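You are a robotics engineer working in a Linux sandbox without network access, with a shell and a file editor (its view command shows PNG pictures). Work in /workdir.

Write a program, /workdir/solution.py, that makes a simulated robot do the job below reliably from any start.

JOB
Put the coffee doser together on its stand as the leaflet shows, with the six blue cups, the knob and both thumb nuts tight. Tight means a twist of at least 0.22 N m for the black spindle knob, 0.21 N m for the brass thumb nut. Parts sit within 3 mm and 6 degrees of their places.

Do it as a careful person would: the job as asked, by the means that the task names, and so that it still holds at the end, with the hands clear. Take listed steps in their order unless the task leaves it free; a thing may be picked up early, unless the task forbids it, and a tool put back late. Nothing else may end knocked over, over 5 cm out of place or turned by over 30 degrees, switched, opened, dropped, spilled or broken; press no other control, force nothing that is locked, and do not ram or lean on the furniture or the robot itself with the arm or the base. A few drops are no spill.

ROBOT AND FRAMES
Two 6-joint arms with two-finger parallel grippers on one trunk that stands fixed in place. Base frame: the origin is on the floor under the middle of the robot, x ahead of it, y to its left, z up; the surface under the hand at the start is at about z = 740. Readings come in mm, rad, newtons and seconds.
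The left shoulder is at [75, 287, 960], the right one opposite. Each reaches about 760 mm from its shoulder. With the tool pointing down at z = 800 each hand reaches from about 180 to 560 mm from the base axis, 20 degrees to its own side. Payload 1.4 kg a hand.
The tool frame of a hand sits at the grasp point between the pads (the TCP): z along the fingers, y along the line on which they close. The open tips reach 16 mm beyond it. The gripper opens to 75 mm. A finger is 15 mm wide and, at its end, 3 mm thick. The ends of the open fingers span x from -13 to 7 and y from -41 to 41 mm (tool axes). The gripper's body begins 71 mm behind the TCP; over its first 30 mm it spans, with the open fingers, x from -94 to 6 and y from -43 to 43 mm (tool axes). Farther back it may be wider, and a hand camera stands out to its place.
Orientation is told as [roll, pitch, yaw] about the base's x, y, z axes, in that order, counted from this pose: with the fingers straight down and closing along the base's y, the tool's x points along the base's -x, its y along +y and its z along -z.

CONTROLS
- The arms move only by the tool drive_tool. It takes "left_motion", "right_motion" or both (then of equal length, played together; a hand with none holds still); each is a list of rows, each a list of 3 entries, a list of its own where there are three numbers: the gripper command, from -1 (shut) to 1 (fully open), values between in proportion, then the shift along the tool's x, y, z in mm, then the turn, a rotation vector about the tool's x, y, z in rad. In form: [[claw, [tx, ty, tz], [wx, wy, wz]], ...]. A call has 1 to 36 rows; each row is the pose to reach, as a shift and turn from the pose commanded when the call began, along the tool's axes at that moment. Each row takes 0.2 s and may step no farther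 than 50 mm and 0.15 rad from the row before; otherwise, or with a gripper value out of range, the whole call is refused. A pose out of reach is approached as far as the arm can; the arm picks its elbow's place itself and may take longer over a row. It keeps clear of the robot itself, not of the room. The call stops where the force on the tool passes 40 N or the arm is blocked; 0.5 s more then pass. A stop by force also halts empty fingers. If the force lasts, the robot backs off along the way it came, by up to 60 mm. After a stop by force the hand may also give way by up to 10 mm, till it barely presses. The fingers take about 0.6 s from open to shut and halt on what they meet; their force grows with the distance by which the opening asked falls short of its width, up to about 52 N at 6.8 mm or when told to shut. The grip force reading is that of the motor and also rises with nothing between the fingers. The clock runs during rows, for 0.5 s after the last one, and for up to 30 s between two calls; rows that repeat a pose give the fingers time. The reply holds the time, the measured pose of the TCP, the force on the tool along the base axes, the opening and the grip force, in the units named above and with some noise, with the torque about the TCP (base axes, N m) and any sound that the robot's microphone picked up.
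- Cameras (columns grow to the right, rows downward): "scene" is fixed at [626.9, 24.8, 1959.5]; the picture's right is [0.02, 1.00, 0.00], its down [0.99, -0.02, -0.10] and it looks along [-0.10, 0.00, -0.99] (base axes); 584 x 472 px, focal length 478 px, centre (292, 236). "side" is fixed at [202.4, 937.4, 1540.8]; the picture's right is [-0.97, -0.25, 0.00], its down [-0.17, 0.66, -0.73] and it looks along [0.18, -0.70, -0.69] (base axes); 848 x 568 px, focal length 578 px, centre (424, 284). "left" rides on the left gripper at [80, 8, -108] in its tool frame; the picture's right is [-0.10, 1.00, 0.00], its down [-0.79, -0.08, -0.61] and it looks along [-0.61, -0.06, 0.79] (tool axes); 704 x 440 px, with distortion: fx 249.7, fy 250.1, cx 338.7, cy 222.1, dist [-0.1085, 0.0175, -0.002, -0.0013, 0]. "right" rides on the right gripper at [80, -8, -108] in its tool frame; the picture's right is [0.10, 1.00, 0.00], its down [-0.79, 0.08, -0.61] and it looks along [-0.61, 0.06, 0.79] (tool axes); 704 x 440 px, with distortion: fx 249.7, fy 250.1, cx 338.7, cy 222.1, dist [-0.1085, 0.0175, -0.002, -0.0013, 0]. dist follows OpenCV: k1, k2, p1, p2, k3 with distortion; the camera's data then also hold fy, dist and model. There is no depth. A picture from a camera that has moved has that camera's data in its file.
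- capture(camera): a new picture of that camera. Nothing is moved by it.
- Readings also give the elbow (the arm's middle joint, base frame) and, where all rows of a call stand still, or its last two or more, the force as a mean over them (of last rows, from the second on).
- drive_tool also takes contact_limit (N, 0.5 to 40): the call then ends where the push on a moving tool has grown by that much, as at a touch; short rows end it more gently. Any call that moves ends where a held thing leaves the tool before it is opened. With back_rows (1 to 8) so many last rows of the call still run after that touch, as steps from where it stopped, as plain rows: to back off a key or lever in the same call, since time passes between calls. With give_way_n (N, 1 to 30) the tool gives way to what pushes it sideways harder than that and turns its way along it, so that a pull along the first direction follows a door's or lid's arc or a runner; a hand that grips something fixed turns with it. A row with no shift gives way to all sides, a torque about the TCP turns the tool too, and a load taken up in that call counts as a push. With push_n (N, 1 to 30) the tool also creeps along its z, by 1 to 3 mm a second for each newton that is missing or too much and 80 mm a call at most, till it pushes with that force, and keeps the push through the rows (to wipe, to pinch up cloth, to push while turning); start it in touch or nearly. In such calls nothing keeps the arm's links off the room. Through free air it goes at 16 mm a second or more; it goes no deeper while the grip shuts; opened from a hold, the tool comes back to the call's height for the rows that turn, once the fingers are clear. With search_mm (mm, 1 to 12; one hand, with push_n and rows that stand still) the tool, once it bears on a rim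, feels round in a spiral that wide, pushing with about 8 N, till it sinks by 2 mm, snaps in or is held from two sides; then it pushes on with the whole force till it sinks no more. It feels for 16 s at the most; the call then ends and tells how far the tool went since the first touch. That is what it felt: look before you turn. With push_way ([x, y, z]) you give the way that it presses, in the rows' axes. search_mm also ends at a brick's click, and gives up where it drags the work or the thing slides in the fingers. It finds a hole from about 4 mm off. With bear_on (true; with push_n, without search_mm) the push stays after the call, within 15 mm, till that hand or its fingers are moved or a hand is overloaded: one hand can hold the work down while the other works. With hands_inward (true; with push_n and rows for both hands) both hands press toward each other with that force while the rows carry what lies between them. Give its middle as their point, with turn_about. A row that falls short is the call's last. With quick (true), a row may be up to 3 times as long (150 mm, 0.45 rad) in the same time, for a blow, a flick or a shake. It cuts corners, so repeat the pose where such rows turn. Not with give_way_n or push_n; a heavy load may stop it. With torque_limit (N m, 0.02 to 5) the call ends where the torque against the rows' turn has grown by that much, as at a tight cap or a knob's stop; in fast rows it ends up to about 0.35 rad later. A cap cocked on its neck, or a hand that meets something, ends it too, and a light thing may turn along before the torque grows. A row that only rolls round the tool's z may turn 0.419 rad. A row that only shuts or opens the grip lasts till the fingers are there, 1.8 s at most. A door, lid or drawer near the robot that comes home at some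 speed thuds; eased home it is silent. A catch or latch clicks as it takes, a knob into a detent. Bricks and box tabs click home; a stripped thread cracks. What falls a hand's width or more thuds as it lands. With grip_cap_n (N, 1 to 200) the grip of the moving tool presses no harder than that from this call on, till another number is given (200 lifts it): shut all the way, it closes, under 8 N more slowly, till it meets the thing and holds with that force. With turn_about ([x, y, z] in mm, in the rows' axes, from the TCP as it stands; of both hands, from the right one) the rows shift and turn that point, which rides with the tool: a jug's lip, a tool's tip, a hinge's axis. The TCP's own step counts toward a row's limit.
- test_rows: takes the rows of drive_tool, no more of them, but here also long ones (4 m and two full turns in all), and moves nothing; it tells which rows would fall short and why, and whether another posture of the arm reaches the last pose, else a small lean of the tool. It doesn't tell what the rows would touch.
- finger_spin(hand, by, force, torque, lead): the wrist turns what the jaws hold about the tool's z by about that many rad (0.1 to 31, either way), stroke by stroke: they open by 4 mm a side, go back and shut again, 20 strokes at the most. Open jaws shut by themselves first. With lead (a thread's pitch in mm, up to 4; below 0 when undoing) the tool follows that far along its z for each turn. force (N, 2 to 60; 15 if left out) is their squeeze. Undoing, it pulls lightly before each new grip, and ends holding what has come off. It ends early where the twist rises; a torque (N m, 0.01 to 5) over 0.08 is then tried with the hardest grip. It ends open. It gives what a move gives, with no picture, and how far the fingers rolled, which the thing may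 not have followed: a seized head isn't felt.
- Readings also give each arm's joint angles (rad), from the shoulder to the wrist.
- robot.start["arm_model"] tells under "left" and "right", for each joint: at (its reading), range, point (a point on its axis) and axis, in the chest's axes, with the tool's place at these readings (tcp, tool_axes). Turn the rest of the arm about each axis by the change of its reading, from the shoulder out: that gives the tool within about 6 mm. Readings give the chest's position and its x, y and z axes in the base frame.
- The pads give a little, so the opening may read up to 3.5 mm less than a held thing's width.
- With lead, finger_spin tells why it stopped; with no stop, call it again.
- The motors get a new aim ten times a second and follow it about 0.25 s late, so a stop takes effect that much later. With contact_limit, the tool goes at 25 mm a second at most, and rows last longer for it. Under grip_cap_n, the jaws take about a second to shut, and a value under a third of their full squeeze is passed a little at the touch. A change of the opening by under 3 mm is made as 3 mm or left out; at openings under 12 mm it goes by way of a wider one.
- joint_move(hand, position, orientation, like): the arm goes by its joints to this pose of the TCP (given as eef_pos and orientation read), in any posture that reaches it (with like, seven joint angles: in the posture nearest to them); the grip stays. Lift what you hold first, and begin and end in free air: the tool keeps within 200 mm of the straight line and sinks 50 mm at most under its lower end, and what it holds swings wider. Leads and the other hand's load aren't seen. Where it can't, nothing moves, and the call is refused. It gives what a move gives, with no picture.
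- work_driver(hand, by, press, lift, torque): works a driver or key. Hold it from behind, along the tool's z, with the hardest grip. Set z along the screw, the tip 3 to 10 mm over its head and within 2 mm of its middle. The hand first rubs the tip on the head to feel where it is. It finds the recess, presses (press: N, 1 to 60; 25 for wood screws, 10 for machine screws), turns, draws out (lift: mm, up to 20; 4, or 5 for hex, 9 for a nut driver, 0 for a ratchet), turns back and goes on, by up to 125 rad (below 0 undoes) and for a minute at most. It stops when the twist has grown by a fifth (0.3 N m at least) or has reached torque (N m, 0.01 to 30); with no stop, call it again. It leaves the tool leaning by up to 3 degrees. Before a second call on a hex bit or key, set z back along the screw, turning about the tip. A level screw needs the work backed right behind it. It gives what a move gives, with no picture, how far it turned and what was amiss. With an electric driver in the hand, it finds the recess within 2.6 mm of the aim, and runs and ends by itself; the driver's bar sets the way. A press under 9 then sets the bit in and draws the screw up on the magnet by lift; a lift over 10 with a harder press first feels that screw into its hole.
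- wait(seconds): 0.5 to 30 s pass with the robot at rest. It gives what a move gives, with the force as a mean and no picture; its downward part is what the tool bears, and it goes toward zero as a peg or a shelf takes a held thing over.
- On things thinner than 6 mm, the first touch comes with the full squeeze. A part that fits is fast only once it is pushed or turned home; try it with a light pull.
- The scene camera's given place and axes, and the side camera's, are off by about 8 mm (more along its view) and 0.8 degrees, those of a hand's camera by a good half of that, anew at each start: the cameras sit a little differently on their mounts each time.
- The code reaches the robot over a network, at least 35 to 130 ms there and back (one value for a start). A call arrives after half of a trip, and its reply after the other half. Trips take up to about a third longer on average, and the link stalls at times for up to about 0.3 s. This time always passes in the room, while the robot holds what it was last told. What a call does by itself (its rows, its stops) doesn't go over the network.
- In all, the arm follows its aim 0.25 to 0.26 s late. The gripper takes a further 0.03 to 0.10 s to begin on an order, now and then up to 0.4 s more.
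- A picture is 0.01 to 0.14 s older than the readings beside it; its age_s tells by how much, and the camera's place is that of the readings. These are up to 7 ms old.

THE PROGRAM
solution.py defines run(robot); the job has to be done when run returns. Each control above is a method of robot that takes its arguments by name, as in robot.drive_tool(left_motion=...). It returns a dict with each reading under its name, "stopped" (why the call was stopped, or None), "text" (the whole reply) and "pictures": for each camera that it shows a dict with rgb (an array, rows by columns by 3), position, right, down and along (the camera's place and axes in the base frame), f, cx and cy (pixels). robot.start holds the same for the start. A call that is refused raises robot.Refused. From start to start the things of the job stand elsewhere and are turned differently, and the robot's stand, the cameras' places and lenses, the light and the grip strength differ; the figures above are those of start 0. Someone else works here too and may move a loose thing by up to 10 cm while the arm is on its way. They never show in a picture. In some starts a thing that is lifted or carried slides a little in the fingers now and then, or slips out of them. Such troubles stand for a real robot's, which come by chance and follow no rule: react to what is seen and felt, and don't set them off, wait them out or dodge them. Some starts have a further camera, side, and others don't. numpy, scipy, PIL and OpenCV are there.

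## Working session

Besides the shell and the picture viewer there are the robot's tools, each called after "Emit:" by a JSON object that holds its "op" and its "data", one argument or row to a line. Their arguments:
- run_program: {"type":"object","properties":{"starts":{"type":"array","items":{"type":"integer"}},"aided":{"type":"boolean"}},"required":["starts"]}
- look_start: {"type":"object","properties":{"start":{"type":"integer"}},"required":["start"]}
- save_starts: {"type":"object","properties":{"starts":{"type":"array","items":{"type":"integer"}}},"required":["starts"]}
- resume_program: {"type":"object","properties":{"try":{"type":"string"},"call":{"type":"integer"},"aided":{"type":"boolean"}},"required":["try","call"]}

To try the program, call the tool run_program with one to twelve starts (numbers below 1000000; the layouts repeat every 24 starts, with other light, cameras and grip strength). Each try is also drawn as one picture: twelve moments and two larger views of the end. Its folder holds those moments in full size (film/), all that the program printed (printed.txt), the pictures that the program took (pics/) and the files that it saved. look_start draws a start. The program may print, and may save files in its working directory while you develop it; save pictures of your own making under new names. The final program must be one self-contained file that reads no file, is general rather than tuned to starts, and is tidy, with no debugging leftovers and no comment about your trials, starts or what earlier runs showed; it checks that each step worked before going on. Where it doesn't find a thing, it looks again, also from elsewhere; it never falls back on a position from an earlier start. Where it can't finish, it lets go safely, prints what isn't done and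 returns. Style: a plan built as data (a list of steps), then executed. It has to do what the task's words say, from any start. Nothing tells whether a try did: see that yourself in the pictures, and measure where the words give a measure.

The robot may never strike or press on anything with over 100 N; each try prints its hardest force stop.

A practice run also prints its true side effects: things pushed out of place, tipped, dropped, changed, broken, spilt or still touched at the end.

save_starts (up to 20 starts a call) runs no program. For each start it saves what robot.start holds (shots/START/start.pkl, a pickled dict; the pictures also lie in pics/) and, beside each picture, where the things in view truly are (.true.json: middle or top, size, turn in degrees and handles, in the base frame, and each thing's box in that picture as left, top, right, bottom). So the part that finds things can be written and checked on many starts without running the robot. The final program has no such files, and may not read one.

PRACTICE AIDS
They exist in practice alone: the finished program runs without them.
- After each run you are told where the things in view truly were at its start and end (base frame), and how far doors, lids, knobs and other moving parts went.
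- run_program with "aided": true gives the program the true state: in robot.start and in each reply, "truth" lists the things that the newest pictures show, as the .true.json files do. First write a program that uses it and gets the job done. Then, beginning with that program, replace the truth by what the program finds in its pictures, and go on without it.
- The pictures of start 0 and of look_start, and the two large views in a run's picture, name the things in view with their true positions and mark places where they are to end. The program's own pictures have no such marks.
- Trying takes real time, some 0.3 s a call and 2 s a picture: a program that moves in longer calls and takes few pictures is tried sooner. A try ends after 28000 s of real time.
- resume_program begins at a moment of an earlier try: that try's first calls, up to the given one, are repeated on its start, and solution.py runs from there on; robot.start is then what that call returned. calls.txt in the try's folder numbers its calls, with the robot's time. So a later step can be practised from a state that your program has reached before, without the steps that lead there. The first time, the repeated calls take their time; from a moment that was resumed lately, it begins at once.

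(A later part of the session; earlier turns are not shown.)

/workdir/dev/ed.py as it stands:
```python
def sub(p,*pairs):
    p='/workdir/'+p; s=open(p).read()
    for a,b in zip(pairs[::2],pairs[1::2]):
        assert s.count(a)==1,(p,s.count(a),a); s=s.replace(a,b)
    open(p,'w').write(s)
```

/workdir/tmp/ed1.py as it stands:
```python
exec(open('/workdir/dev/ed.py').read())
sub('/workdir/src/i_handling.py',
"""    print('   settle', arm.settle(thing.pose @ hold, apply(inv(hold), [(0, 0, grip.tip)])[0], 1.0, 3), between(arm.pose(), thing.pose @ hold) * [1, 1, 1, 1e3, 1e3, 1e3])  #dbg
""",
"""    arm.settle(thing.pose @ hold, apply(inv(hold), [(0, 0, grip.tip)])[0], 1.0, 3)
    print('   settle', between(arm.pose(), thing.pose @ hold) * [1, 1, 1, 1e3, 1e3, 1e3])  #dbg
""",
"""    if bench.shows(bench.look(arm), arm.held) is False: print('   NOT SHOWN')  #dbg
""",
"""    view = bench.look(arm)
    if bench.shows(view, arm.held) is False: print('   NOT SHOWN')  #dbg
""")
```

```bash
cd /workdir; sed -i 's#/workdir/src/#src/#' tmp/ed1.py; python3 tmp/ed1.py; ls runs/023_start0 | head -50; cat runs/023_start0/printed.txt | tail -5; wc runs/023_start0/log.txt; grep -n "state\|Trouble\|\*\*" runs/023_start0/log.txt | cut -c1-200
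```

```text
calls.txt
drives.pkl
film
film.png
log.txt
looks.pkl
pics
printed.txt
solution.py
state_ready.pkl
state_s01.pkl
state_s02.pkl
state_s03.pkl
state_s04.pkl
state_s05.pkl
state_s06.pkl
state_s07.pkl
state_s08.pkl
state_s09.pkl
state_s10.pkl
state_s11.pkl
state_s12.pkl
state_s13.pkl
state_s14.pkl
state_s15.pkl
state_s16.pkl
state_s17.pkl
state_s18.pkl
state_s19.pkl
state_s20.pkl
Trouble: the spacer does not go in
END t 2222.7 calls 742 cpu 191.108234522

  639  8931 50778 runs/023_start0/log.txt
31:== state ready call 37 t 98.9
32:** pick plate [553.4 405.9 740. ] left cost 0.6 lean 23 yaw -11 -> -31 [-4.1  2.4 28. ] to [510.7 161.3 785. ] tilt 0 t 99
61:== state s01 call 69 t 157.8
62:** pick rotor [351.6 364.1 740. ] left cost 0.4 lean 23 yaw 4 -> -11 [-2.3  0.4 29.5] to [510.7 161.3 795. ] tilt 0 t 158
85:== state s02 call 94 t 203.4
86:** pick cup [338.5   4.3 740. ] left cost 0.5 lean 23 yaw -40 -> -11 [-2.2  1.9 32.5] to [562.7 160.7 795. ] tilt 0 t 203
105:== state s03 call 116 t 247.2
106:** pick cup [289.3 154.6 740. ] left cost 0.6 lean 23 yaw -40 -> -31 [-2.2  1.9 32.5] to [537.3 206.1 795. ] tilt 0 t 247
121:== state s04 call 133 t 285.2
122:** pick cup [401.3 -74.2 740. ] left cost 0.8 lean 23 yaw -50 -> -41 [-1.9  2.2 32.5] to [536.2 116.  795. ] tilt 0 t 285
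137:== state s05 call 151 t 321.9
138:** pick cup [ 435.5 -146.3  740. ] left cost 0.8 lean 35 yaw -50 -> -11 [-2.4  2.9 31.9] to [485.3 206.6 795. ] tilt 0 t 322
153:== state s06 call 169 t 360.4
154:** pick cup [ 537.6 -256.3  740. ] right cost 0.9 lean 35 yaw 10 -> 39 [-3.7 -0.7 31.9] to [484.2 116.6 795. ] tilt 0 t 360
169:== state s07 call 189 t 403.1
170:** pick cup [ 425.7 -341.6  740. ] right cost 1.3 lean 40 yaw -10 -> 39 [-4.   0.7 31.4] to [458.7 161.9 795. ] tilt 0 t 403
185:== state s08 call 208 t 439.9
186:** pick disc [510.  552.9 740. ] left cost 0.6 lean 23 yaw 34 -> -31 [-3.3 -1.9 25. ] to [510.7 161.3 831. ] tilt 0 t 440
204:== state s09 call 231 t 490.9
205:** pick spacer [352.7 162.2 740. ] left cost 0.5 lean 30 yaw -20 -> -21 [-1.8  0.7 35.3] to [563.9 257.7 798. ] tilt 0 t 491
227:== state s10 call 258 t 541.0
228:** pick spacer [266.1  84.  740. ] left cost 1.1 lean 35 yaw -60 -> -41 [-1.   1.8 34.9] to [561.6  63.7 798. ] tilt 0 t 541
307:Trouble: the spacer does not go in
313:** pick spacer [482.4 530.8 740. ] left cost 1.0 lean 35 yaw 30 -> -41 [-1.   1.8 34.9] to [561.6  63.7 798. ] tilt 0 t 742
343:== state s11 call 379 t 797.4
344:** pick knob [657.5 172.8 740. ] left cost 6.9 lean 48 yaw -60 -> -21 [-4.1  7.1 25.5] to [510.7 161.3 861. ] tilt 0 t 797
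387:== state s12 call 426 t 886.9
388:** stroke left cost 5.5 lean 23 [ 50. -80.] t 886.9
439:== state s13 call 492 t 1225.3
440:** pick bridge [492.  -14.1 740. ] left cost 7.2 lean 30 yaw 1 -> -93 [-37.8  -0.6  19.3] to [562.7 160.7 860. ] tilt 4 t 1225
455:== state s14 call 509 t 1265.0
456:** pick nut [270.2 -13.8 740. ] left cost 1.1 lean 23 yaw -50 -> -1 [-2.8  3.4 19. ] to [563.9 257.7 861. ] tilt 0 t 1265
471:== state s15 call 526 t 1302.2
472:** stroke left cost 7.2 lean 30 [ 60. -70.] t 1302.2
517:== state s16 call 587 t 1673.3
518:** pick nut [351.6  99.5 740. ] left cost 1.4 lean 35 yaw -30 -> -21 [-5.1  2.9 18.4] to [561.6  63.7 861. ] tilt 0 t 1673
534:== state s17 call 604 t 1706.4
535:** stroke left cost 8.6 lean 44 [ 30. -80.] t 1706.4
605:== state s18 call 694 t 2122.4
606:** pick hopper [ 648.6 -118.3  740. ] right cost 2.9 lean 59 yaw 20 -> 59 [-19.1  34.5  80.2] to [562.7 160.7 842. ] tilt 0 t 2122
622:== state s19 call 715 t 2167.5
623:** pick lid [ 715.7 -258.5  740. ] right cost 5.3 lean 59 yaw -0 -> 39 [-9.2  0.  34.2] to [562.7 160.7 919. ] tilt 0 t 2168
638:== state s20 call 734 t 2203.8
```

View /workdir/runs/023_start0/film.png

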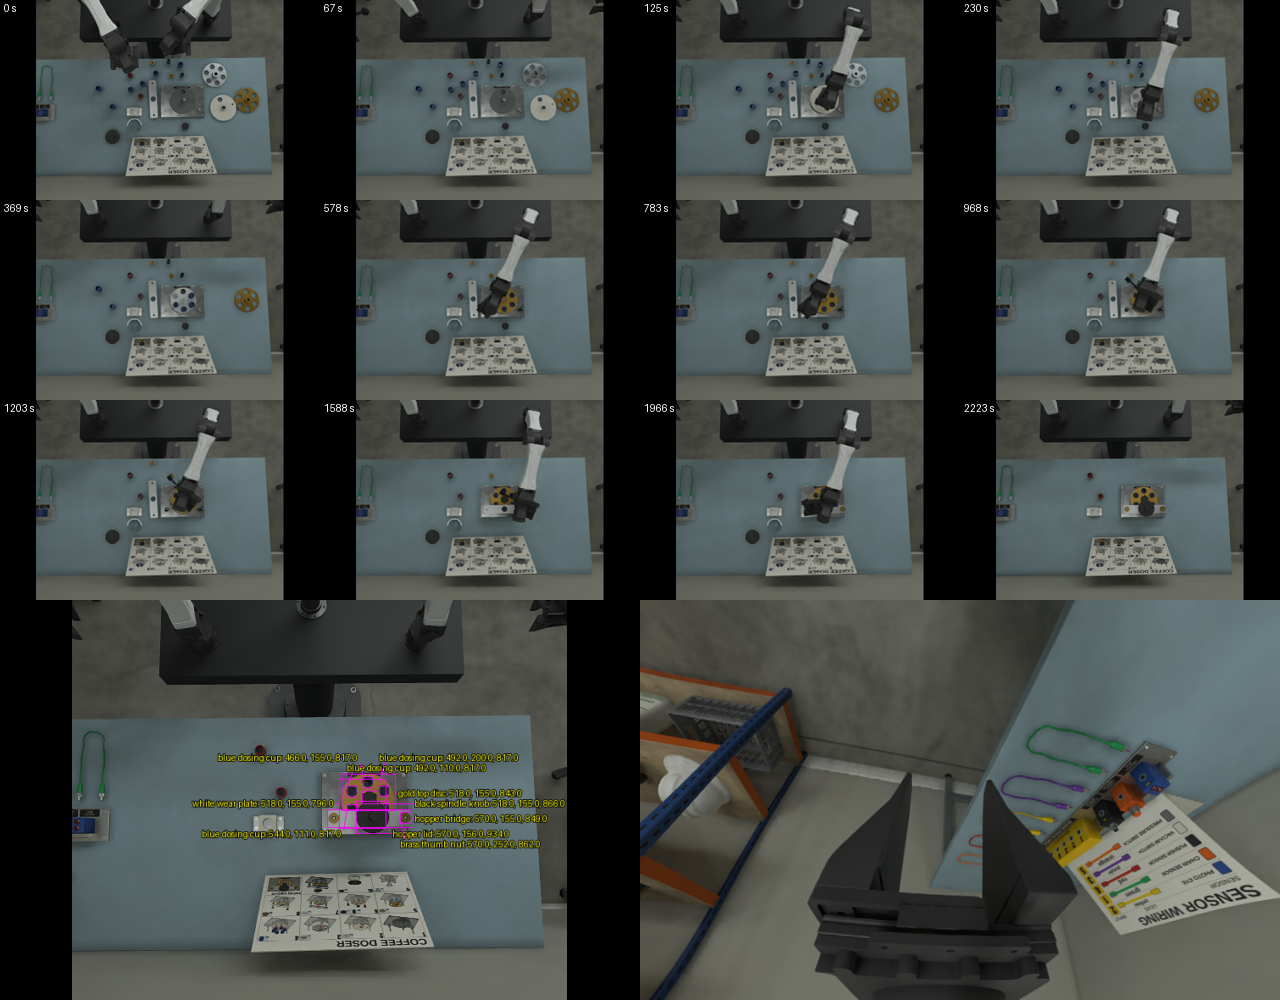

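```bash
cd /workdir; sed -n 228,262p runs/023_start0/log.txt | cut -c1-190; echo ...; sed -n 300,470p runs/023_start0/log.txt | cut -c1-190
```

```text
** pick spacer [266.1  84.  740. ] left cost 1.1 lean 35 yaw -60 -> -41 [-1.   1.8 34.9] to [561.6  63.7 798. ] tilt 0 t 541
   look#260 l d [ 1.2 -0.3 -0.1] [-0.6  1.3  0.1] sta0.71 pla0.78 dis0.66 rot0.72 cup0.69 cup0.34 cup0.76 cup0.73 cup0.73 spa0.78
   look#262 l d [-0.2  0.3  0. ] [ 2.6 -1.6  0.6] sta0.74 pla0.78 dis0.44 rot0.69 cup0.70 cup0.68 nut0.65 spa0.77
   settle 1.3590671429188896 [-1.1 -0.1 -0.3 -3.2 18.3 -5.1]
   gap 20.7 52.3
   slide 0.7533175745566633 0.7908661660320174 [ -2.2   4.7   2.  192.2  91.5  -9.4]
   look#267 l d [ 0. -0.  0.] [-0.8  1.8 -0.1] sta0.75 pla0.77 dis0.54 rot0.71 cup0.65 cup0.69 nut0.65 spa0.75
   hold [  0.1  -0.3   0.3   6.  -17.3   5.1]
   look#270 l d [-0.2 -0.2 -0.7] [-2.  1.  3.] sta0.67 dis0.75 cup0.71 cup0.79 spa0.76
   slide 0.7243521321690903 0.7667640865660391 [ -3.4   3.2   1.8 148.7 165.3  23.7]
   look#272 l d [ 0.6 -0.  -0.6] [-1.8 -0.3 -1. ] sta0.67 dis0.75 cup0.74 cup0.79 spa0.72
   slid [-0.1  0.4  0.4 -7.7  5.3 -0. ]
   at [ 1.7 -0.9 75.4] [-1.6 -8.2 -0.5] [-0.5, 0.3, 0.9] 20.7
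   at [ 1.4 -0.5 68.6] [-2.1 -5.7 -2.6] [0.2, -0.2, 0.8] 20.7
   at [ 1.2 -1.4 61. ] [-5.5 -6.7  0.2] [1.2, -0.1, 1.1] 20.7
   at [ 1.8 -1.2 54.5] [-2.2 -3.7 -1.9] [-0.7, 0.0, 1.7] 20.7
   at [ 0.9 -0.9 46. ] [-3.5 -4.9 -1.3] [-3.1, 0.2, 0.3] 20.7
   slide 0.7538683273441483 0.7968466144445586 [ -3.9   3.9   2.  162.7 155.9   3.9]
   look#278 l d [ 0.4 -0.6  0.2] [ 0.2 -0.4  0.6] sta0.71 dis0.69 cup0.70 cup0.73 cup0.81 spa0.75
   stuck [ 1.8 -1.3 40.3 -2.9 -9.3 -0.5] [0. 0.]
   at [ 1.8 -0.8 46.2] [-4.6 -9.5 -0. ] [4.9, -2.5, 0.1] 20.7
   at [ 1.6 -0.9 39.5] [ -6.8 -14.7  -0.4] [-0.1, -0.3, 2.3] 20.7
   look#282 l d [ 0.2 -0.3 -0.1] [-1.2 -1.1 -0.8] sta0.55 dis0.67 cup0.68 cup0.70 cup0.81 spa0.76
   stuck [  2.   -1.3  33.8  -5.5 -17.   -1.1] [-0.4  0.3]
   at [ 1.4 -2.  27.2] [-3.9 -2.3 -3.9] [1.4, -0.6, -0.1] 20.7
   at [ 1.9 -1.8 18.9] [ -8.1 -12.4   1. ] [1.2, -0.4, 1.1] 20.7
   slide 0.4332035492847403 0.5205625918790538 [ -3.7   3.9  10.8 145.4 131.3   3.2]
   look#286 l d [ 0.5 -0.  -0.2] [ 3.6 -2.3  2.2] sta0.22 dis0.60 cup0.52 cup0.62 cup0.63 spa0.51
   stuck [ -1.5   0.7  24.8 139.6 110.3   0.6] [-0.2  0.2]
   at [ 1.4  0.  24.7] [ 7.6  6.4 -2.6] [6.0, -3.7, -0.2] 20.7
   slide 0.11618391219799261 0.37005557155325836 [  4.1  -2.5 -12.3  66.   26.1  -3.7]
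   look#289 l d [-0.5  0.3 -0. ] [-3.1 -1.6 -3.1] sta0.51 dis0.58 cup0.68 cup0.44 spa0.57
   stuck [ 4.4 -3.  10.2 67.  23.6 -8.1] [ 0.8 -0.2]
   at [ 5.9 -4.5 11.6] [  2.8 -37.4 -16.4] [8.0, -5.1, -3.8] 20.3
   look#292 l d [ 0.3 -0.1  0.3] [-1.2  0.5 -3. ] sta0.69 dis0.62 cup0.60 cup0.50 cup0.11 spa0.72
...
   stuck [  1.3  -1.7  28.8  -9.1 -19.6  -4.6] [-3.2  2.9]
   at [ 1.7 -1.4 32.4] [-10.5 -15.3  -3.1] [1.7, -1.8, -2.3] 20.3
   look#330 l d [-0.4 -0.2 -0.1] [-1.4  0.8  0.5] sta0.47 dis0.65 cup0.72 cup0.62 spa0.83
   stuck [  1.1  -1.7  28.2 -10.2 -13.5  -4.4] [-1.6  2.6]
   at [ 0.6 -2.  22. ] [-2.9  1.3 -8. ] [-1.6, 1.1, -0.1] 20.3
   look#333 l d [ 0.2 -0.2  0.5] [ 1.1 -0.9  1.3] sta0.44 dis0.62 cup0.71 cup0.54 spa0.72
   stuck [  1.1  -1.3  17.7  -8.8 -11.6  -3.4] [-1.6  2.6]
Trouble: the spacer does not go in
   look#338 l d [0. 0. 0.] [0. 0. 0.] spa0.85
   look#340 l d [0. 0. 0.] [0. 0. 0.] spa0.85
   slid [-0.2 -0.3 -0.  -1.6 -0.8 -0. ]
   down [ 2.4  0.1  0.1  3.7 -8.9 -1.7]
   look#345 l d [ 0.  -0.   0.2] [-0.8  1.  -0.1] spa0.76
** pick spacer [482.4 530.8 740. ] left cost 1.0 lean 35 yaw 30 -> -41 [-1.   1.8 34.9] to [561.6  63.7 798. ] tilt 0 t 742
   look#353 l d [0.1 0.1 0.7] [-0.1 -0.5  0.2] spa0.79
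   look#355 l d [ 0.1 -0.  -0.1] [-0.8  0.6 -0.2] spa0.78
   settle 0.5038773822302862 [ 0.3  0.4 -1.5  0.2 -2.7  0.5]
   gap 20.3 52.3
   slide 0.7608017156714686 0.7930620985056388 [  -5.    -2.5    2.3 -102.7  180.8   -1. ]
   look#357 l d [0. 0. 0.] [0. 0. 0.] spa0.76
   hold [-0.4  0.5  1.   7.8  1.9 -0.6]
   slide 0.7314011058051806 0.7750729376821438 [ -3.6   3.5   1.9 150.3 174.1  13.6]
   look#360 l d [-0.1  0.2 -0.8] [-1.1  3.3  1.1] sta0.66 dis0.76 cup0.76 cup0.79 spa0.73
   slide 0.7479575811927847 0.7876295148894176 [ -3.4   3.3   1.9 157.6 172.4  21. ]
   look#362 l d [ 0.7  0.1 -0.9] [-1.4 -1.5 -1.6] sta0.69 dis0.77 cup0.77 cup0.77 spa0.75
   slid [-0.1  0.6  0.3 -2.1 -0.6  0. ]
   at [ 1.  -0.1 70.9] [ 4.5 -0.6  0.5] [-0.5, 0.6, -1.4] 20.3
   at [ 1.2 -1.6 60.1] [-4.1 -6.1 -3.3] [2.2, 0.0, -0.5] 20.3
   at [ 1. -1. 51.] [-3.6 -6.5  0.6] [-2.9, 1.0, -0.5] 20.3
   at [ 1.1 -0.9 42.1] [-2.2 -4.7 -0.2] [0.4, -0.8, 0.4] 20.3
   at [ 1.2 -0.8 34.7] [-2.6 -6.   0. ] [1.1, -1.1, 1.3] 20.3
   at [ 1.4 -0.5 27. ] [-3.5 -9.5  0.7] [1.1, -0.4, 0.8] 20.3
   slide 0.7172543803467785 0.7794081808140751 [ -3.6   3.4   1.8 155.9 178.9  11.4]
   look#369 l d [-0.6  0.4  0.1] [-3.4 -5.9 -1.8] sta0.37 dis0.66 cup0.69 cup0.60 cup0.62 spa0.77
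   stuck [  1.1  -1.1  22.6  -4.8 -13.4  -1.3] [0. 0.]
   at [ 1.2 -0.8 26.6] [-6.4 -3.9 -3.1] [-5.4, 1.9, -0.9] 20.3
   look#372 l d [ 0.1 -0.2 -0.2] [-0.9 -3.8 -0.4] sta0.39 dis0.67 cup0.68 cup0.66 cup0.70 spa0.75
   stuck [  1.5  -1.   21.8  -7.4 -11.2  -2.5] [-0.5  0.7]
   at [ 0.5 -1.6 13.8] [-4.9  1.6  1.3] [-0.6, 0.8, -0.2] 20.3
   at [ 1.5 -1.2  7. ] [-2.3 -4.8 -2.5] [-0.7, 0.4, 1.1] 20.3
   at [ 1.3 -1.2  0.8] [-5.8 -8.9 -1.1] [0.8, -0.8, 1.0] 20.3
   look#379 l d [-0.4  0.2 -1. ] [0.9 2.9 3. ] sta0.63 dis0.72 cup0.74 cup0.71 cup0.60 spa0.69
   end [-0.   0.4 -0.5 -3.4 -1.7  0. ] True [([570.0, 252.0, 821.0], 33.0, 0), ([570.0, 59.0, 821.0], 6.0, 0)]
== state s11 call 379 t 797.4
** pick knob [657.5 172.8 740. ] left cost 6.9 lean 48 yaw -60 -> -21 [-4.1  7.1 25.5] to [510.7 161.3 861. ] tilt 0 t 797
   wide 0.4153588484810195 0.516452556414525
   look#381 l d [-4.8 -1.5  1.4] [ 9.4 -9.2 10.6] sta0.44 pla0.54 dis0.51 rot0.46 cup0.63 cup0.58 kno0.46 spa0.66 spa0.70
   wide 0.5137104509404368 0.5985109092448061
   look#383 l d [-2.3  2.2  1.3] [-3.1 14.1 -2.9] sta0.56 pla0.64 rot0.68 cup0.63 kno0.53 spa0.57
   settle 6.295844365452345 [  5.7  -1.6   7.7   0.3 -22.6  -1.4]
   gap 39.0 51.8
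   wide 0.5136812699206035 0.6105011069592555
   look#388 l d [ 1.7 -0.1 -0.4] [ 2.2 -2.9 -1.1] sta0.58 pla0.71 rot0.64 kno0.63
   hold [-1.9  1.1 -5.5 -7.9 18.1  1.8]
   look#391 l d [-0.5  0.1 -0.4] [1.4 4.7 2.9] sta0.56 pla0.73 dis0.70 rot0.62 cup0.79 cup0.69 cup0.73 cup0.76 cup0.73 cup0.69 kno0.68 spa0.73 spa0.63
   look#393 l d [-0.2 -0.1  0.5] [-0.  -0.7 -0.1] sta0.62 pla0.75 dis0.66 rot0.59 cup0.78 cup0.68 cup0.74 cup0.74 cup0.75 cup0.69 kno0.69 spa0.73 spa0.56
   slid [ 1.  -1.2 -0.2 -2.9  0.4  0.1]
   at [-1.4 -1.6 15.7] [-12.  -10.5  -4.4] [0.1, -0.7, 0.9] 39.0
   at [1.5 2.1 9.1] [ -2.8 -12.9   1.7] [0.3, -0.8, 1.9] 39.0
   look#396 l d [ 0.1 -0.2 -0. ] [0.6 0.2 0.8] sta0.65 pla0.71 dis0.66 rot0.59 cup0.80 cup0.68 cup0.75 cup0.74 cup0.74 cup0.67 kno0.67 spa0.74 spa0.56
   stuck [  4.5   0.3   9.3  -9.8 -28.2   3.9] [0. 0.]
   at [-2.1  0.9 13.1] [-1.8 -8.2  7.2] [0.7, 0.0, -2.5] 39.0
   look#399 l d [-0. -0.  0.] [-0.3  0.1 -0.1] sta0.62 pla0.74 dis0.65 rot0.54 cup0.80 cup0.68 cup0.77 cup0.75 cup0.75 cup0.67 kno0.65 spa0.74 spa0.57
   stuck [  0.6  -1.5   9.3  -8.3 -19.2   0. ] [-2.2 -0.2]
   at [-0.4  0.1 15. ] [ -2.5 -11.2   4.6] [1.8, 1.0, -1.6] 39.0
   look#403 l d [-0.1 -0.   0. ] [-0.7  0.7  0.8] sta0.63 pla0.75 dis0.65 rot0.57 cup0.79 cup0.67 cup0.77 cup0.76 cup0.77 cup0.68 kno0.64 spa0.75 spa0.56
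   stuck [-1.7  0.   9.2 -3.6 -9.8 -2.9] [-2.3  0.6]
   at [-4.   0.5  9.2] [ 0.6  5.6 -5.7] [-0.5, 0.1, -2.3] 39.0
   look#406 l d [0.2 0.5 0. ] [ 1.4 -0.9  2.2] sta0.64 pla0.73 dis0.66 rot0.57 cup0.80 cup0.68 cup0.78 cup0.73 cup0.76 cup0.68 kno0.66 spa0.75 spa0.55
   stuck [  3.    0.2   9.4  -5.7 -31.5   6.1] [-1.7  0.8]
   at [-1.7  1.9 15.6] [-1.5 -5.3  2.5] [0.0, -0.4, -2.8] 39.0
   at [-0.6  1.   9.4] [ -4.3 -10.8  -1.9] [0.6, 0.0, 2.8] 39.0
   look#410 l d [-0.3 -0.7 -0.1] [-0.8  0.7 -2.7] sta0.66 pla0.72 dis0.65 rot0.60 cup0.80 cup0.68 cup0.76 cup0.75 cup0.76 cup0.68 kno0.69 spa0.76 spa0.56
   stuck [  3.4  -1.3   9.4  -9.  -27.2  -3.9] [-0.9  0.6]
   at [-2.1 -0.8 13.5] [-3.9 -3.8  1.3] [1.6, 0.3, -0.3] 39.0
   look#414 l d [-0.1 -0.2  0.1] [ 0.1 -0.  -0.3] sta0.65 pla0.75 dis0.66 rot0.58 cup0.80 cup0.71 cup0.79 cup0.77 cup0.77 cup0.69 kno0.67 spa0.75 spa0.54
   stuck [ -0.5  -1.6   9.3  -6.2 -18.3  -1.6] [-3.   0.3]
   at [-4.6  0.2 12.2] [-5.8 -5.9 -7. ] [0.5, 0.1, -2.2] 39.0
   look#417 l d [ 0.1  0.2 -0. ] [ 0.2 -0.4  1.3] sta0.65 pla0.75 dis0.66 rot0.52 cup0.80 cup0.69 cup0.76 cup0.74 cup0.77 cup0.68 kno0.68 spa0.75 spa0.53
   stuck [  0.5   2.3   9.3  -5.  -23.9   3.4] [-3.1  1.1]
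   at [-5.   1.6 14. ] [-0.6 -7.   4.6] [-0.1, 0.6, -3.1] 39.0
   look#420 l d [ 0.1  0.2 -0.1] [ 0.8  0.  -0.8] sta0.64 pla0.74 dis0.65 rot0.57 cup0.80 cup0.68 cup0.77 cup0.77 cup0.77 cup0.68 kno0.65 spa0.74 spa0.53
   stuck [-4.5  0.9  8.5 -4.2 -8.8  3.9] [-4.8 -0.2]
   at [-4.   2.6  4.1] [ 5.4 15.5  2.9] [-2.2, 1.2, 1.3] 39.0
   at [-3.9  2.3  3.7] [ 2.4 -4.6  9.9] [-2.5, 2.2, 8.0] 38.6
   look#426 l d [-0.3 -0.3 -0.3] [-1.3  3.1  0.1] sta0.53 dis0.71 cup0.76 cup0.71 cup0.76 cup0.77 cup0.74 cup0.72 kno0.45 spa0.76 spa0.64
   end [-0.2 -0.1  2.4 -2.3 -5.4  0.1] True [([518.0, 155.0, 875.0], -7.0, 0)]
== state s12 call 426 t 886.9
** stroke left cost 5.5 lean 23 [ 50. -80.] t 886.9
   look#428 l d [-0.3  1.2 -0. ] [-4.  -2.8 -0.6] sta0.59 pla0.77 dis0.74 rot0.58 cup0.62 cup0.75 cup0.65 cup0.78 cup0.79 cup0.82 kno0.43 spa0.68 spa0.73
   look#430 l d [-0.2  0.3  0. ] [-2.  -2.7 -3.8] sta0.62 pla0.74 dis0.69 rot0.41 cup0.76 cup0.74 cup0.70 cup0.77 cup0.78 kno0.43 spa0.62 spa0.74
   settle 0.6184031387722071 [-0.3  0.4 -0.3  1.1  8.5  3.3]
   stroke yaw -80 gap 39.8 [-6.1, 1.0, -0.3] [-0.05, -0.17, 0.11] [ 0.4 -0.2 -0.6 -8.9  3.4  0. ]
   stroke yaw -79 gap 39.4 [-5.0, 0.6, 0.0] [-0.08, 0.07, 0.04] [ 0.4  0.6  0.2 -6.5  3.5  0. ]
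   stroke yaw -80 gap 38.6 [-6.4, -0.3, 0.1] [0.11, -0.07, 0.11] [ 0.4 -0.2  0.5 -5.5  2.   0. ]
   stroke yaw -79 gap 39.8 [-4.3, 0.6, 0.6] [0.09, 0.4, 0.0] [ 0.4  0.2  0.2 -3.3 -0.3  0. ]
   look#440 l d [0.3 0.1 0.1] [0.1 0.3 0.9] sta0.62 pla0.75 dis0.68 rot0.41 cup0.74 cup0.65 cup0.73 cup0.76 cup0.77 kno0.49 spa0.59 spa0.74
   height 6.2 seen [-0.3  0.1  6.4] [-0.9  1.1  0.1  4.   5.  -0. ]
   stroke yaw -79 gap 39.4 [-1.2, -0.4, 2.3] [0.1, 0.09, 0.05] [ 0.3  0.3 -0.8 -1.5  1.9  0. ]
   stroke yaw -80 gap 38.6 [-5.2, -0.3, 0.5] [0.0, -0.17, 0.03] [ 0.5 -0.4 -0.9 -1.4  2.3  0. ]
   stroke yaw -79 gap 39.8 [-5.5, -0.1, 0.8] [0.05, -0.04, 0.05] [ 0.5 -0.1 -0.4 -3.6  3.3  0. ]
   stroke yaw -79 gap 39.8 [-3.6, 0.3, 1.3] [0.01, 0.15, 0.07] [0.2 0.7 0.1 0.5 1.1 0. ]
   look#449 l d [ 0.1 -0.3 -0. ] [ 0.5  1.7 -0.4] sta0.62 pla0.76 dis0.70 rot0.47 cup0.76 cup0.62 cup0.73 cup0.75 cup0.77 kno0.36 spa0.60 spa0.74
   height 4.3 seen [0.  0.  4.3] [ 1.3 -1.  -0.9 -0.3  2.6  0. ]
   stroke yaw -79 gap 38.6 [-3.1, -1.0, 0.4] [0.09, 0.29, 0.02] [ 0.4  0.6 -1.4 -0.4 -3.3 -0. ]
   stroke yaw -79 gap 39.4 [-1.2, 1.0, 0.0] [-0.14, 0.26, 0.05] [ 0.2  0.4 -0.6 -5.5  2.3  0. ]
   stroke yaw -79 gap 39.8 [-1.9, 0.4, 1.1] [0.01, 0.09, 0.12] [ 0.   0.1 -0.7 -2.9  2.7  0. ]
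   stroke yaw -80 gap 38.6 [-6.6, -0.3, 0.6] [-0.05, -0.32, 0.1] [ 0.4 -0.5 -1.1 -5.4  1.7  0. ]
   look#458 l d [-0.   0.3 -0.2] [-0.1 -1.   0.1] sta0.63 pla0.75 dis0.70 rot0.43 cup0.76 cup0.71 cup0.71 cup0.76 cup0.76 kno0.39 spa0.63 spa0.74
   height 2.1 seen [0.  0.  2.1] [ 0.4 -0.2 -0.4 -3.2 -5.7 -0. ]
   stroke yaw -80 gap 39.4 [-5.6, 0.0, -0.5] [-0.05, -0.31, 0.02] [ 0.2  0.8 -0.7  2.2  5.5  0. ]
   stroke yaw -80 gap 39.8 [-3.4, -0.6, 0.1] [0.19, 0.4, 0.07] [ 0.2 -0.4 -0.9 -9.1  3.2  0. ]
   stroke yaw -80 gap 38.6 [-9.1, 1.5, -0.6] [-0.17, -0.29, 0.12] [ 0.4  0.4 -0.2  1.9  3.5  0. ]
   stroke yaw -79 gap 39.4 [-5.9, 0.5, -0.6] [-0.02, -0.25, 0.1] [ 0.   0.8 -0.9  4.8  7.2  0. ]
   look#469 l d [0.3 0.1 0.2] [-0.1  0.4  0.6] sta0.64 pla0.74 dis0.71 rot0.44 cup0.75 cup0.64 cup0.74 cup0.77 cup0.76 kno0.43 spa0.65 spa0.74
   height 0.0 seen [-0.2 -0.  -0.2] [ 0.4  0.6 -0.2  1.4 -1.8 -0. ]
   [470 drive_tool] stopped in row 19 (left hand): the torque grew by the amount asked; the commanded pose is now the measured one
   met the left arm was stopped: stopped in row 19 (left hand): the torque grew by the amount asked; the commanded pose is now the measured one
   stroke yaw -22 gap 39.8 [0.2, 0.2, 0.3] [0.09, -0.01, -0.1] [ 0.6 -0.1  0.   1.6 -0.1 -0. ]
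   look#472 l d [-0.   0.  -0.1] [ 0.1 -0.1 -0.2] sta0.65 pla0.75 dis0.71 rot0.47 cup0.76 cup0.69 cup0.73 cup0.76 cup0.75 kno0.45 spa0.62 spa0.74
   height 0.0 seen [ 0.1 -0.2 -0.6] [-0.1 -0.5 -1.1  0.3 -0.  -0. ]
   twist 0.07 yaw -2.1 [ -2.8 -14.8   5.3 -13.3 -11.7 -14.4] [3.9, -2.2, 1.0] 39.0
   twist 0.05 yaw -4.8 [ -7.9 -13.9   3.9  -9.6 -11.2  -8.6] [5.4, -2.5, 1.2] 39.0
   twist 0.08 yaw -6.9 [ -7.2 -18.   10.8 -17.2 -10.4 -15.8] [4.1, -2.9, 0.7] 39.0
   twist 0.14 yaw -9.5 [ -7.2 -17.2   9.2 -15.4 -10.6 -13.8] [5.9, -2.7, 1.7] 39.0
   twist 0.12 yaw -12.2 [ -7.9 -14.8   5.3 -12.3 -10.5 -10.5] [5.8, -3.7, 0.5] 39.0
   twist 0.08 yaw -14.5 [ -8.5 -14.5   4.8 -11.1 -13.6 -13.1] [4.9, -2.9, 0.2] 39.0
   twist 0.13 yaw -16.6 [ -9.4 -15.3   5.3 -13.2 -16.1 -21.4] [3.9, -3.3, 1.8] 39.0
   twist 0.24 yaw -18.8 [ -9.2 -17.8  10.6 -19.5 -15.9 -27.5] [5.8, -3.2, 0.8] 38.6
   twist 0.19 yaw -21.5 [ -9.5 -14.2   3.2 -11.7 -17.2 -22.3] [4.0, -4.5, 0.5] 38.6
   twist 0.2 yaw -23.6 [ -9.9 -14.2   3.8 -12.3 -18.4 -30.8] [2.5, -2.4, -1.1] 38.6
   twist 0.25 yaw -25.5 [ -7.8 -20.3  14.9 -24.2 -15.2 -41.1] [3.5, -3.0, 1.4] 38.6
   twist 0.26 yaw -27.8 [ -8.4 -18.4  11.7 -22.1 -18.2 -44.2] [4.9, -2.9, 1.2] 38.6
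   twist 0.33 yaw -30.1 [ -8.8 -17.   10.  -21.  -19.1 -47.9] [4.4, -1.9, 1.0] 38.6
   twist 0.35 yaw -32.4 [ -9.4 -16.1   7.7 -18.1 -22.2 -51.4] [4.4, -2.0, -0.4] 38.6
   twist 0.43 yaw -34.3 [ -9.7 -16.9   9.7 -21.5 -25.8 -61.7] [0.9, -1.3, -0.3] 38.6
   look#491 l d [ 0.1 -0.3  0.1] [-1.3  1.4  0.2] sta0.66 pla0.77 dis0.70 rot0.56 cup0.65 cup0.74 cup0.73 cup0.74 cup0.75 kno0.53 spa0.72 spa0.73
   height 0.0 seen [ 0.  -0.2 -0.5] [-0.6  0.1 -0.7 -3.3  1.9  0. ]
   tight [([518.0, 155.0, 866.0], -30.0, 0)]
== state s13 call 492 t 1225.3
** pick bridge [492.  -14.1 740. ] left cost 7.2 lean 30 yaw 1 -> -93 [-37.8  -0.6  19.3] to [562.7 160.7 860. ] tilt 4 t 1225
   look#494 l d [0.3 0.4 0.7] [-1.7 -1.3 -1.7] sta0.62 pla0.73 dis0.66 rot0.67 bri0.72 cup0.50 cup0.72 cup0.73 cup0.72 cup0.64 cup0.70 red0.62 spa0.79
   look#496 l d [-0.1 -0.6  0. ] [ 4.1  0.7 -1.2] sta0.62 pla0.73 rot0.65 bri0.64 cup0.75 cup0.60 cup0.69 red0.53
   settle 0.7809765005607385 [-0.6  0.6 -1.5 -9.6  1.2  1. ]
   gap 46.0 51.7
   look#498 l d [ 0.6  0.1 -0.7] [5.6 0.4 0.9] sta0.62 pla0.73 rot0.64 bri0.63 cup0.64 cup0.69 red0.59 cup0.63
   hold [ 0.7 -0.5  1.6 12.6 -1.3 -1.7]
   slide 0.1637900754472616 0.6367869219600912 [  1.1  -1.4  -8.3 185.2 -34.6  24.6]
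   look#502 l d [-1.  -0.1  1. ] [ 1.9 -4.6  0.4] sta0.60 pla0.74 dis0.64 rot0.60 bri0.64 cup0.63 cup0.70 cup0.72 kno0.57 spa0.57
   look#504 l d [-0.1  0.3  0.1] [ 0.5 -1.2  0.1] sta0.67 pla0.70 dis0.65 rot0.63 bri0.57 cup0.53 cup0.66 cup0.56 cup0.74 kno0.46 spa0.63
   slid [  -3.7    0.7   -1.1  -53.  -192.3  -11.7]
   at [-1.7  4.1 10.3] [12.1 -1.4  9.6] [-5.7, -0.5, -2.3] 45.6
   at [-0.1  0.4  2.4] [-2.4 -6.8  3.3] [1.1, 0.2, -2.6] 45.6
   look#509 l d [-0.3 -0.1 -0.2] [ 3.8 -0.9 -1.4] sta0.62 pla0.77 dis0.64 rot0.70 bri0.66 cup0.68 cup0.68 cup0.67 cup0.57 cup0.74 kno0.46
   end [ 0.1 -0.1  0.1  4.2 -1.3  0.4] True [([570.0, 155.0, 849.0], -90.0, 0)]
== state s14 call 509 t 1265.0
** pick nut [270.2 -13.8 740. ] left cost 1.1 lean 23 yaw -50 -> -1 [-2.8  3.4 19. ] to [563.9 257.7 861. ] tilt 0 t 1265
   look#511 l d [0.7 0.4 0.5] [ 3.5  0.7 -1.1] sta0.69 pla0.70 dis0.73 rot0.69 cup0.74 cup0.62 nut0.77 spa0.84
   look#513 l d [-0.4 -0.  -0.1] [ 0.4  0.2 -2.4] sta0.71 pla0.74 rot0.76 nut0.66
   settle 0.9559001218876311 [  0.6  -0.5  -0.3 -14.1  -4.    0.9]
   gap 26.9 51.8
   slide 0.6117482320297556 0.6418145377635487 [  2.6  -3.8  -2.7 -30.7 -27.4   4.3]
   look#516 l d [-0.1  0.1 -0. ] [ 1.1 -0.7 -0.7] sta0.71 pla0.74 rot0.74 nut0.61
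   hold [-1.1  1.2  0.1 13.2  5.6  1.2]
   look#519 l d [ 0.4 -0.5  0.4] [-1.9  4.9  0.3] sta0.56 pla0.72 dis0.70 rot0.71 bri0.72 cup0.69 cup0.78 cup0.66 cup0.63 cup0.75 kno0.45 nut0.75 spa0.80
   look#521 l d [-0.2  0.1  0.2] [ 3.9  0.9 -0.4] sta0.56 pla0.68 dis0.69 rot0.68 bri0.69 cup0.70 cup0.77 cup0.80 cup0.66 cup0.71 kno0.42 nut0.71 spa0.81
   slid [-0.5  0.7  0.4 -5.1 -8.5 -0.1]
   at [ 0.9  0.8 13.3] [-3.3  2.4 -1.8] [3.5, -0.3, 0.3] 26.9
   at [ 0.5 -0.4  0.9] [ 0.8 -3.   5.2] [-0.6, 0.5, 0.8] 26.9
   look#526 l d [ 0.3 -0.2  0.1] [ 0.8  1.1 -2.4] sta0.57 pla0.72 dis0.69 rot0.73 bri0.72 cup0.67 cup0.81 cup0.75 cup0.69 cup0.76 kno0.46 nut0.67 spa0.78
   end [-0.1 -0.1  1.3 -1.5 -1.7  0. ] True [([570.0, 252.0, 870.0], 179.0, 0)]
```

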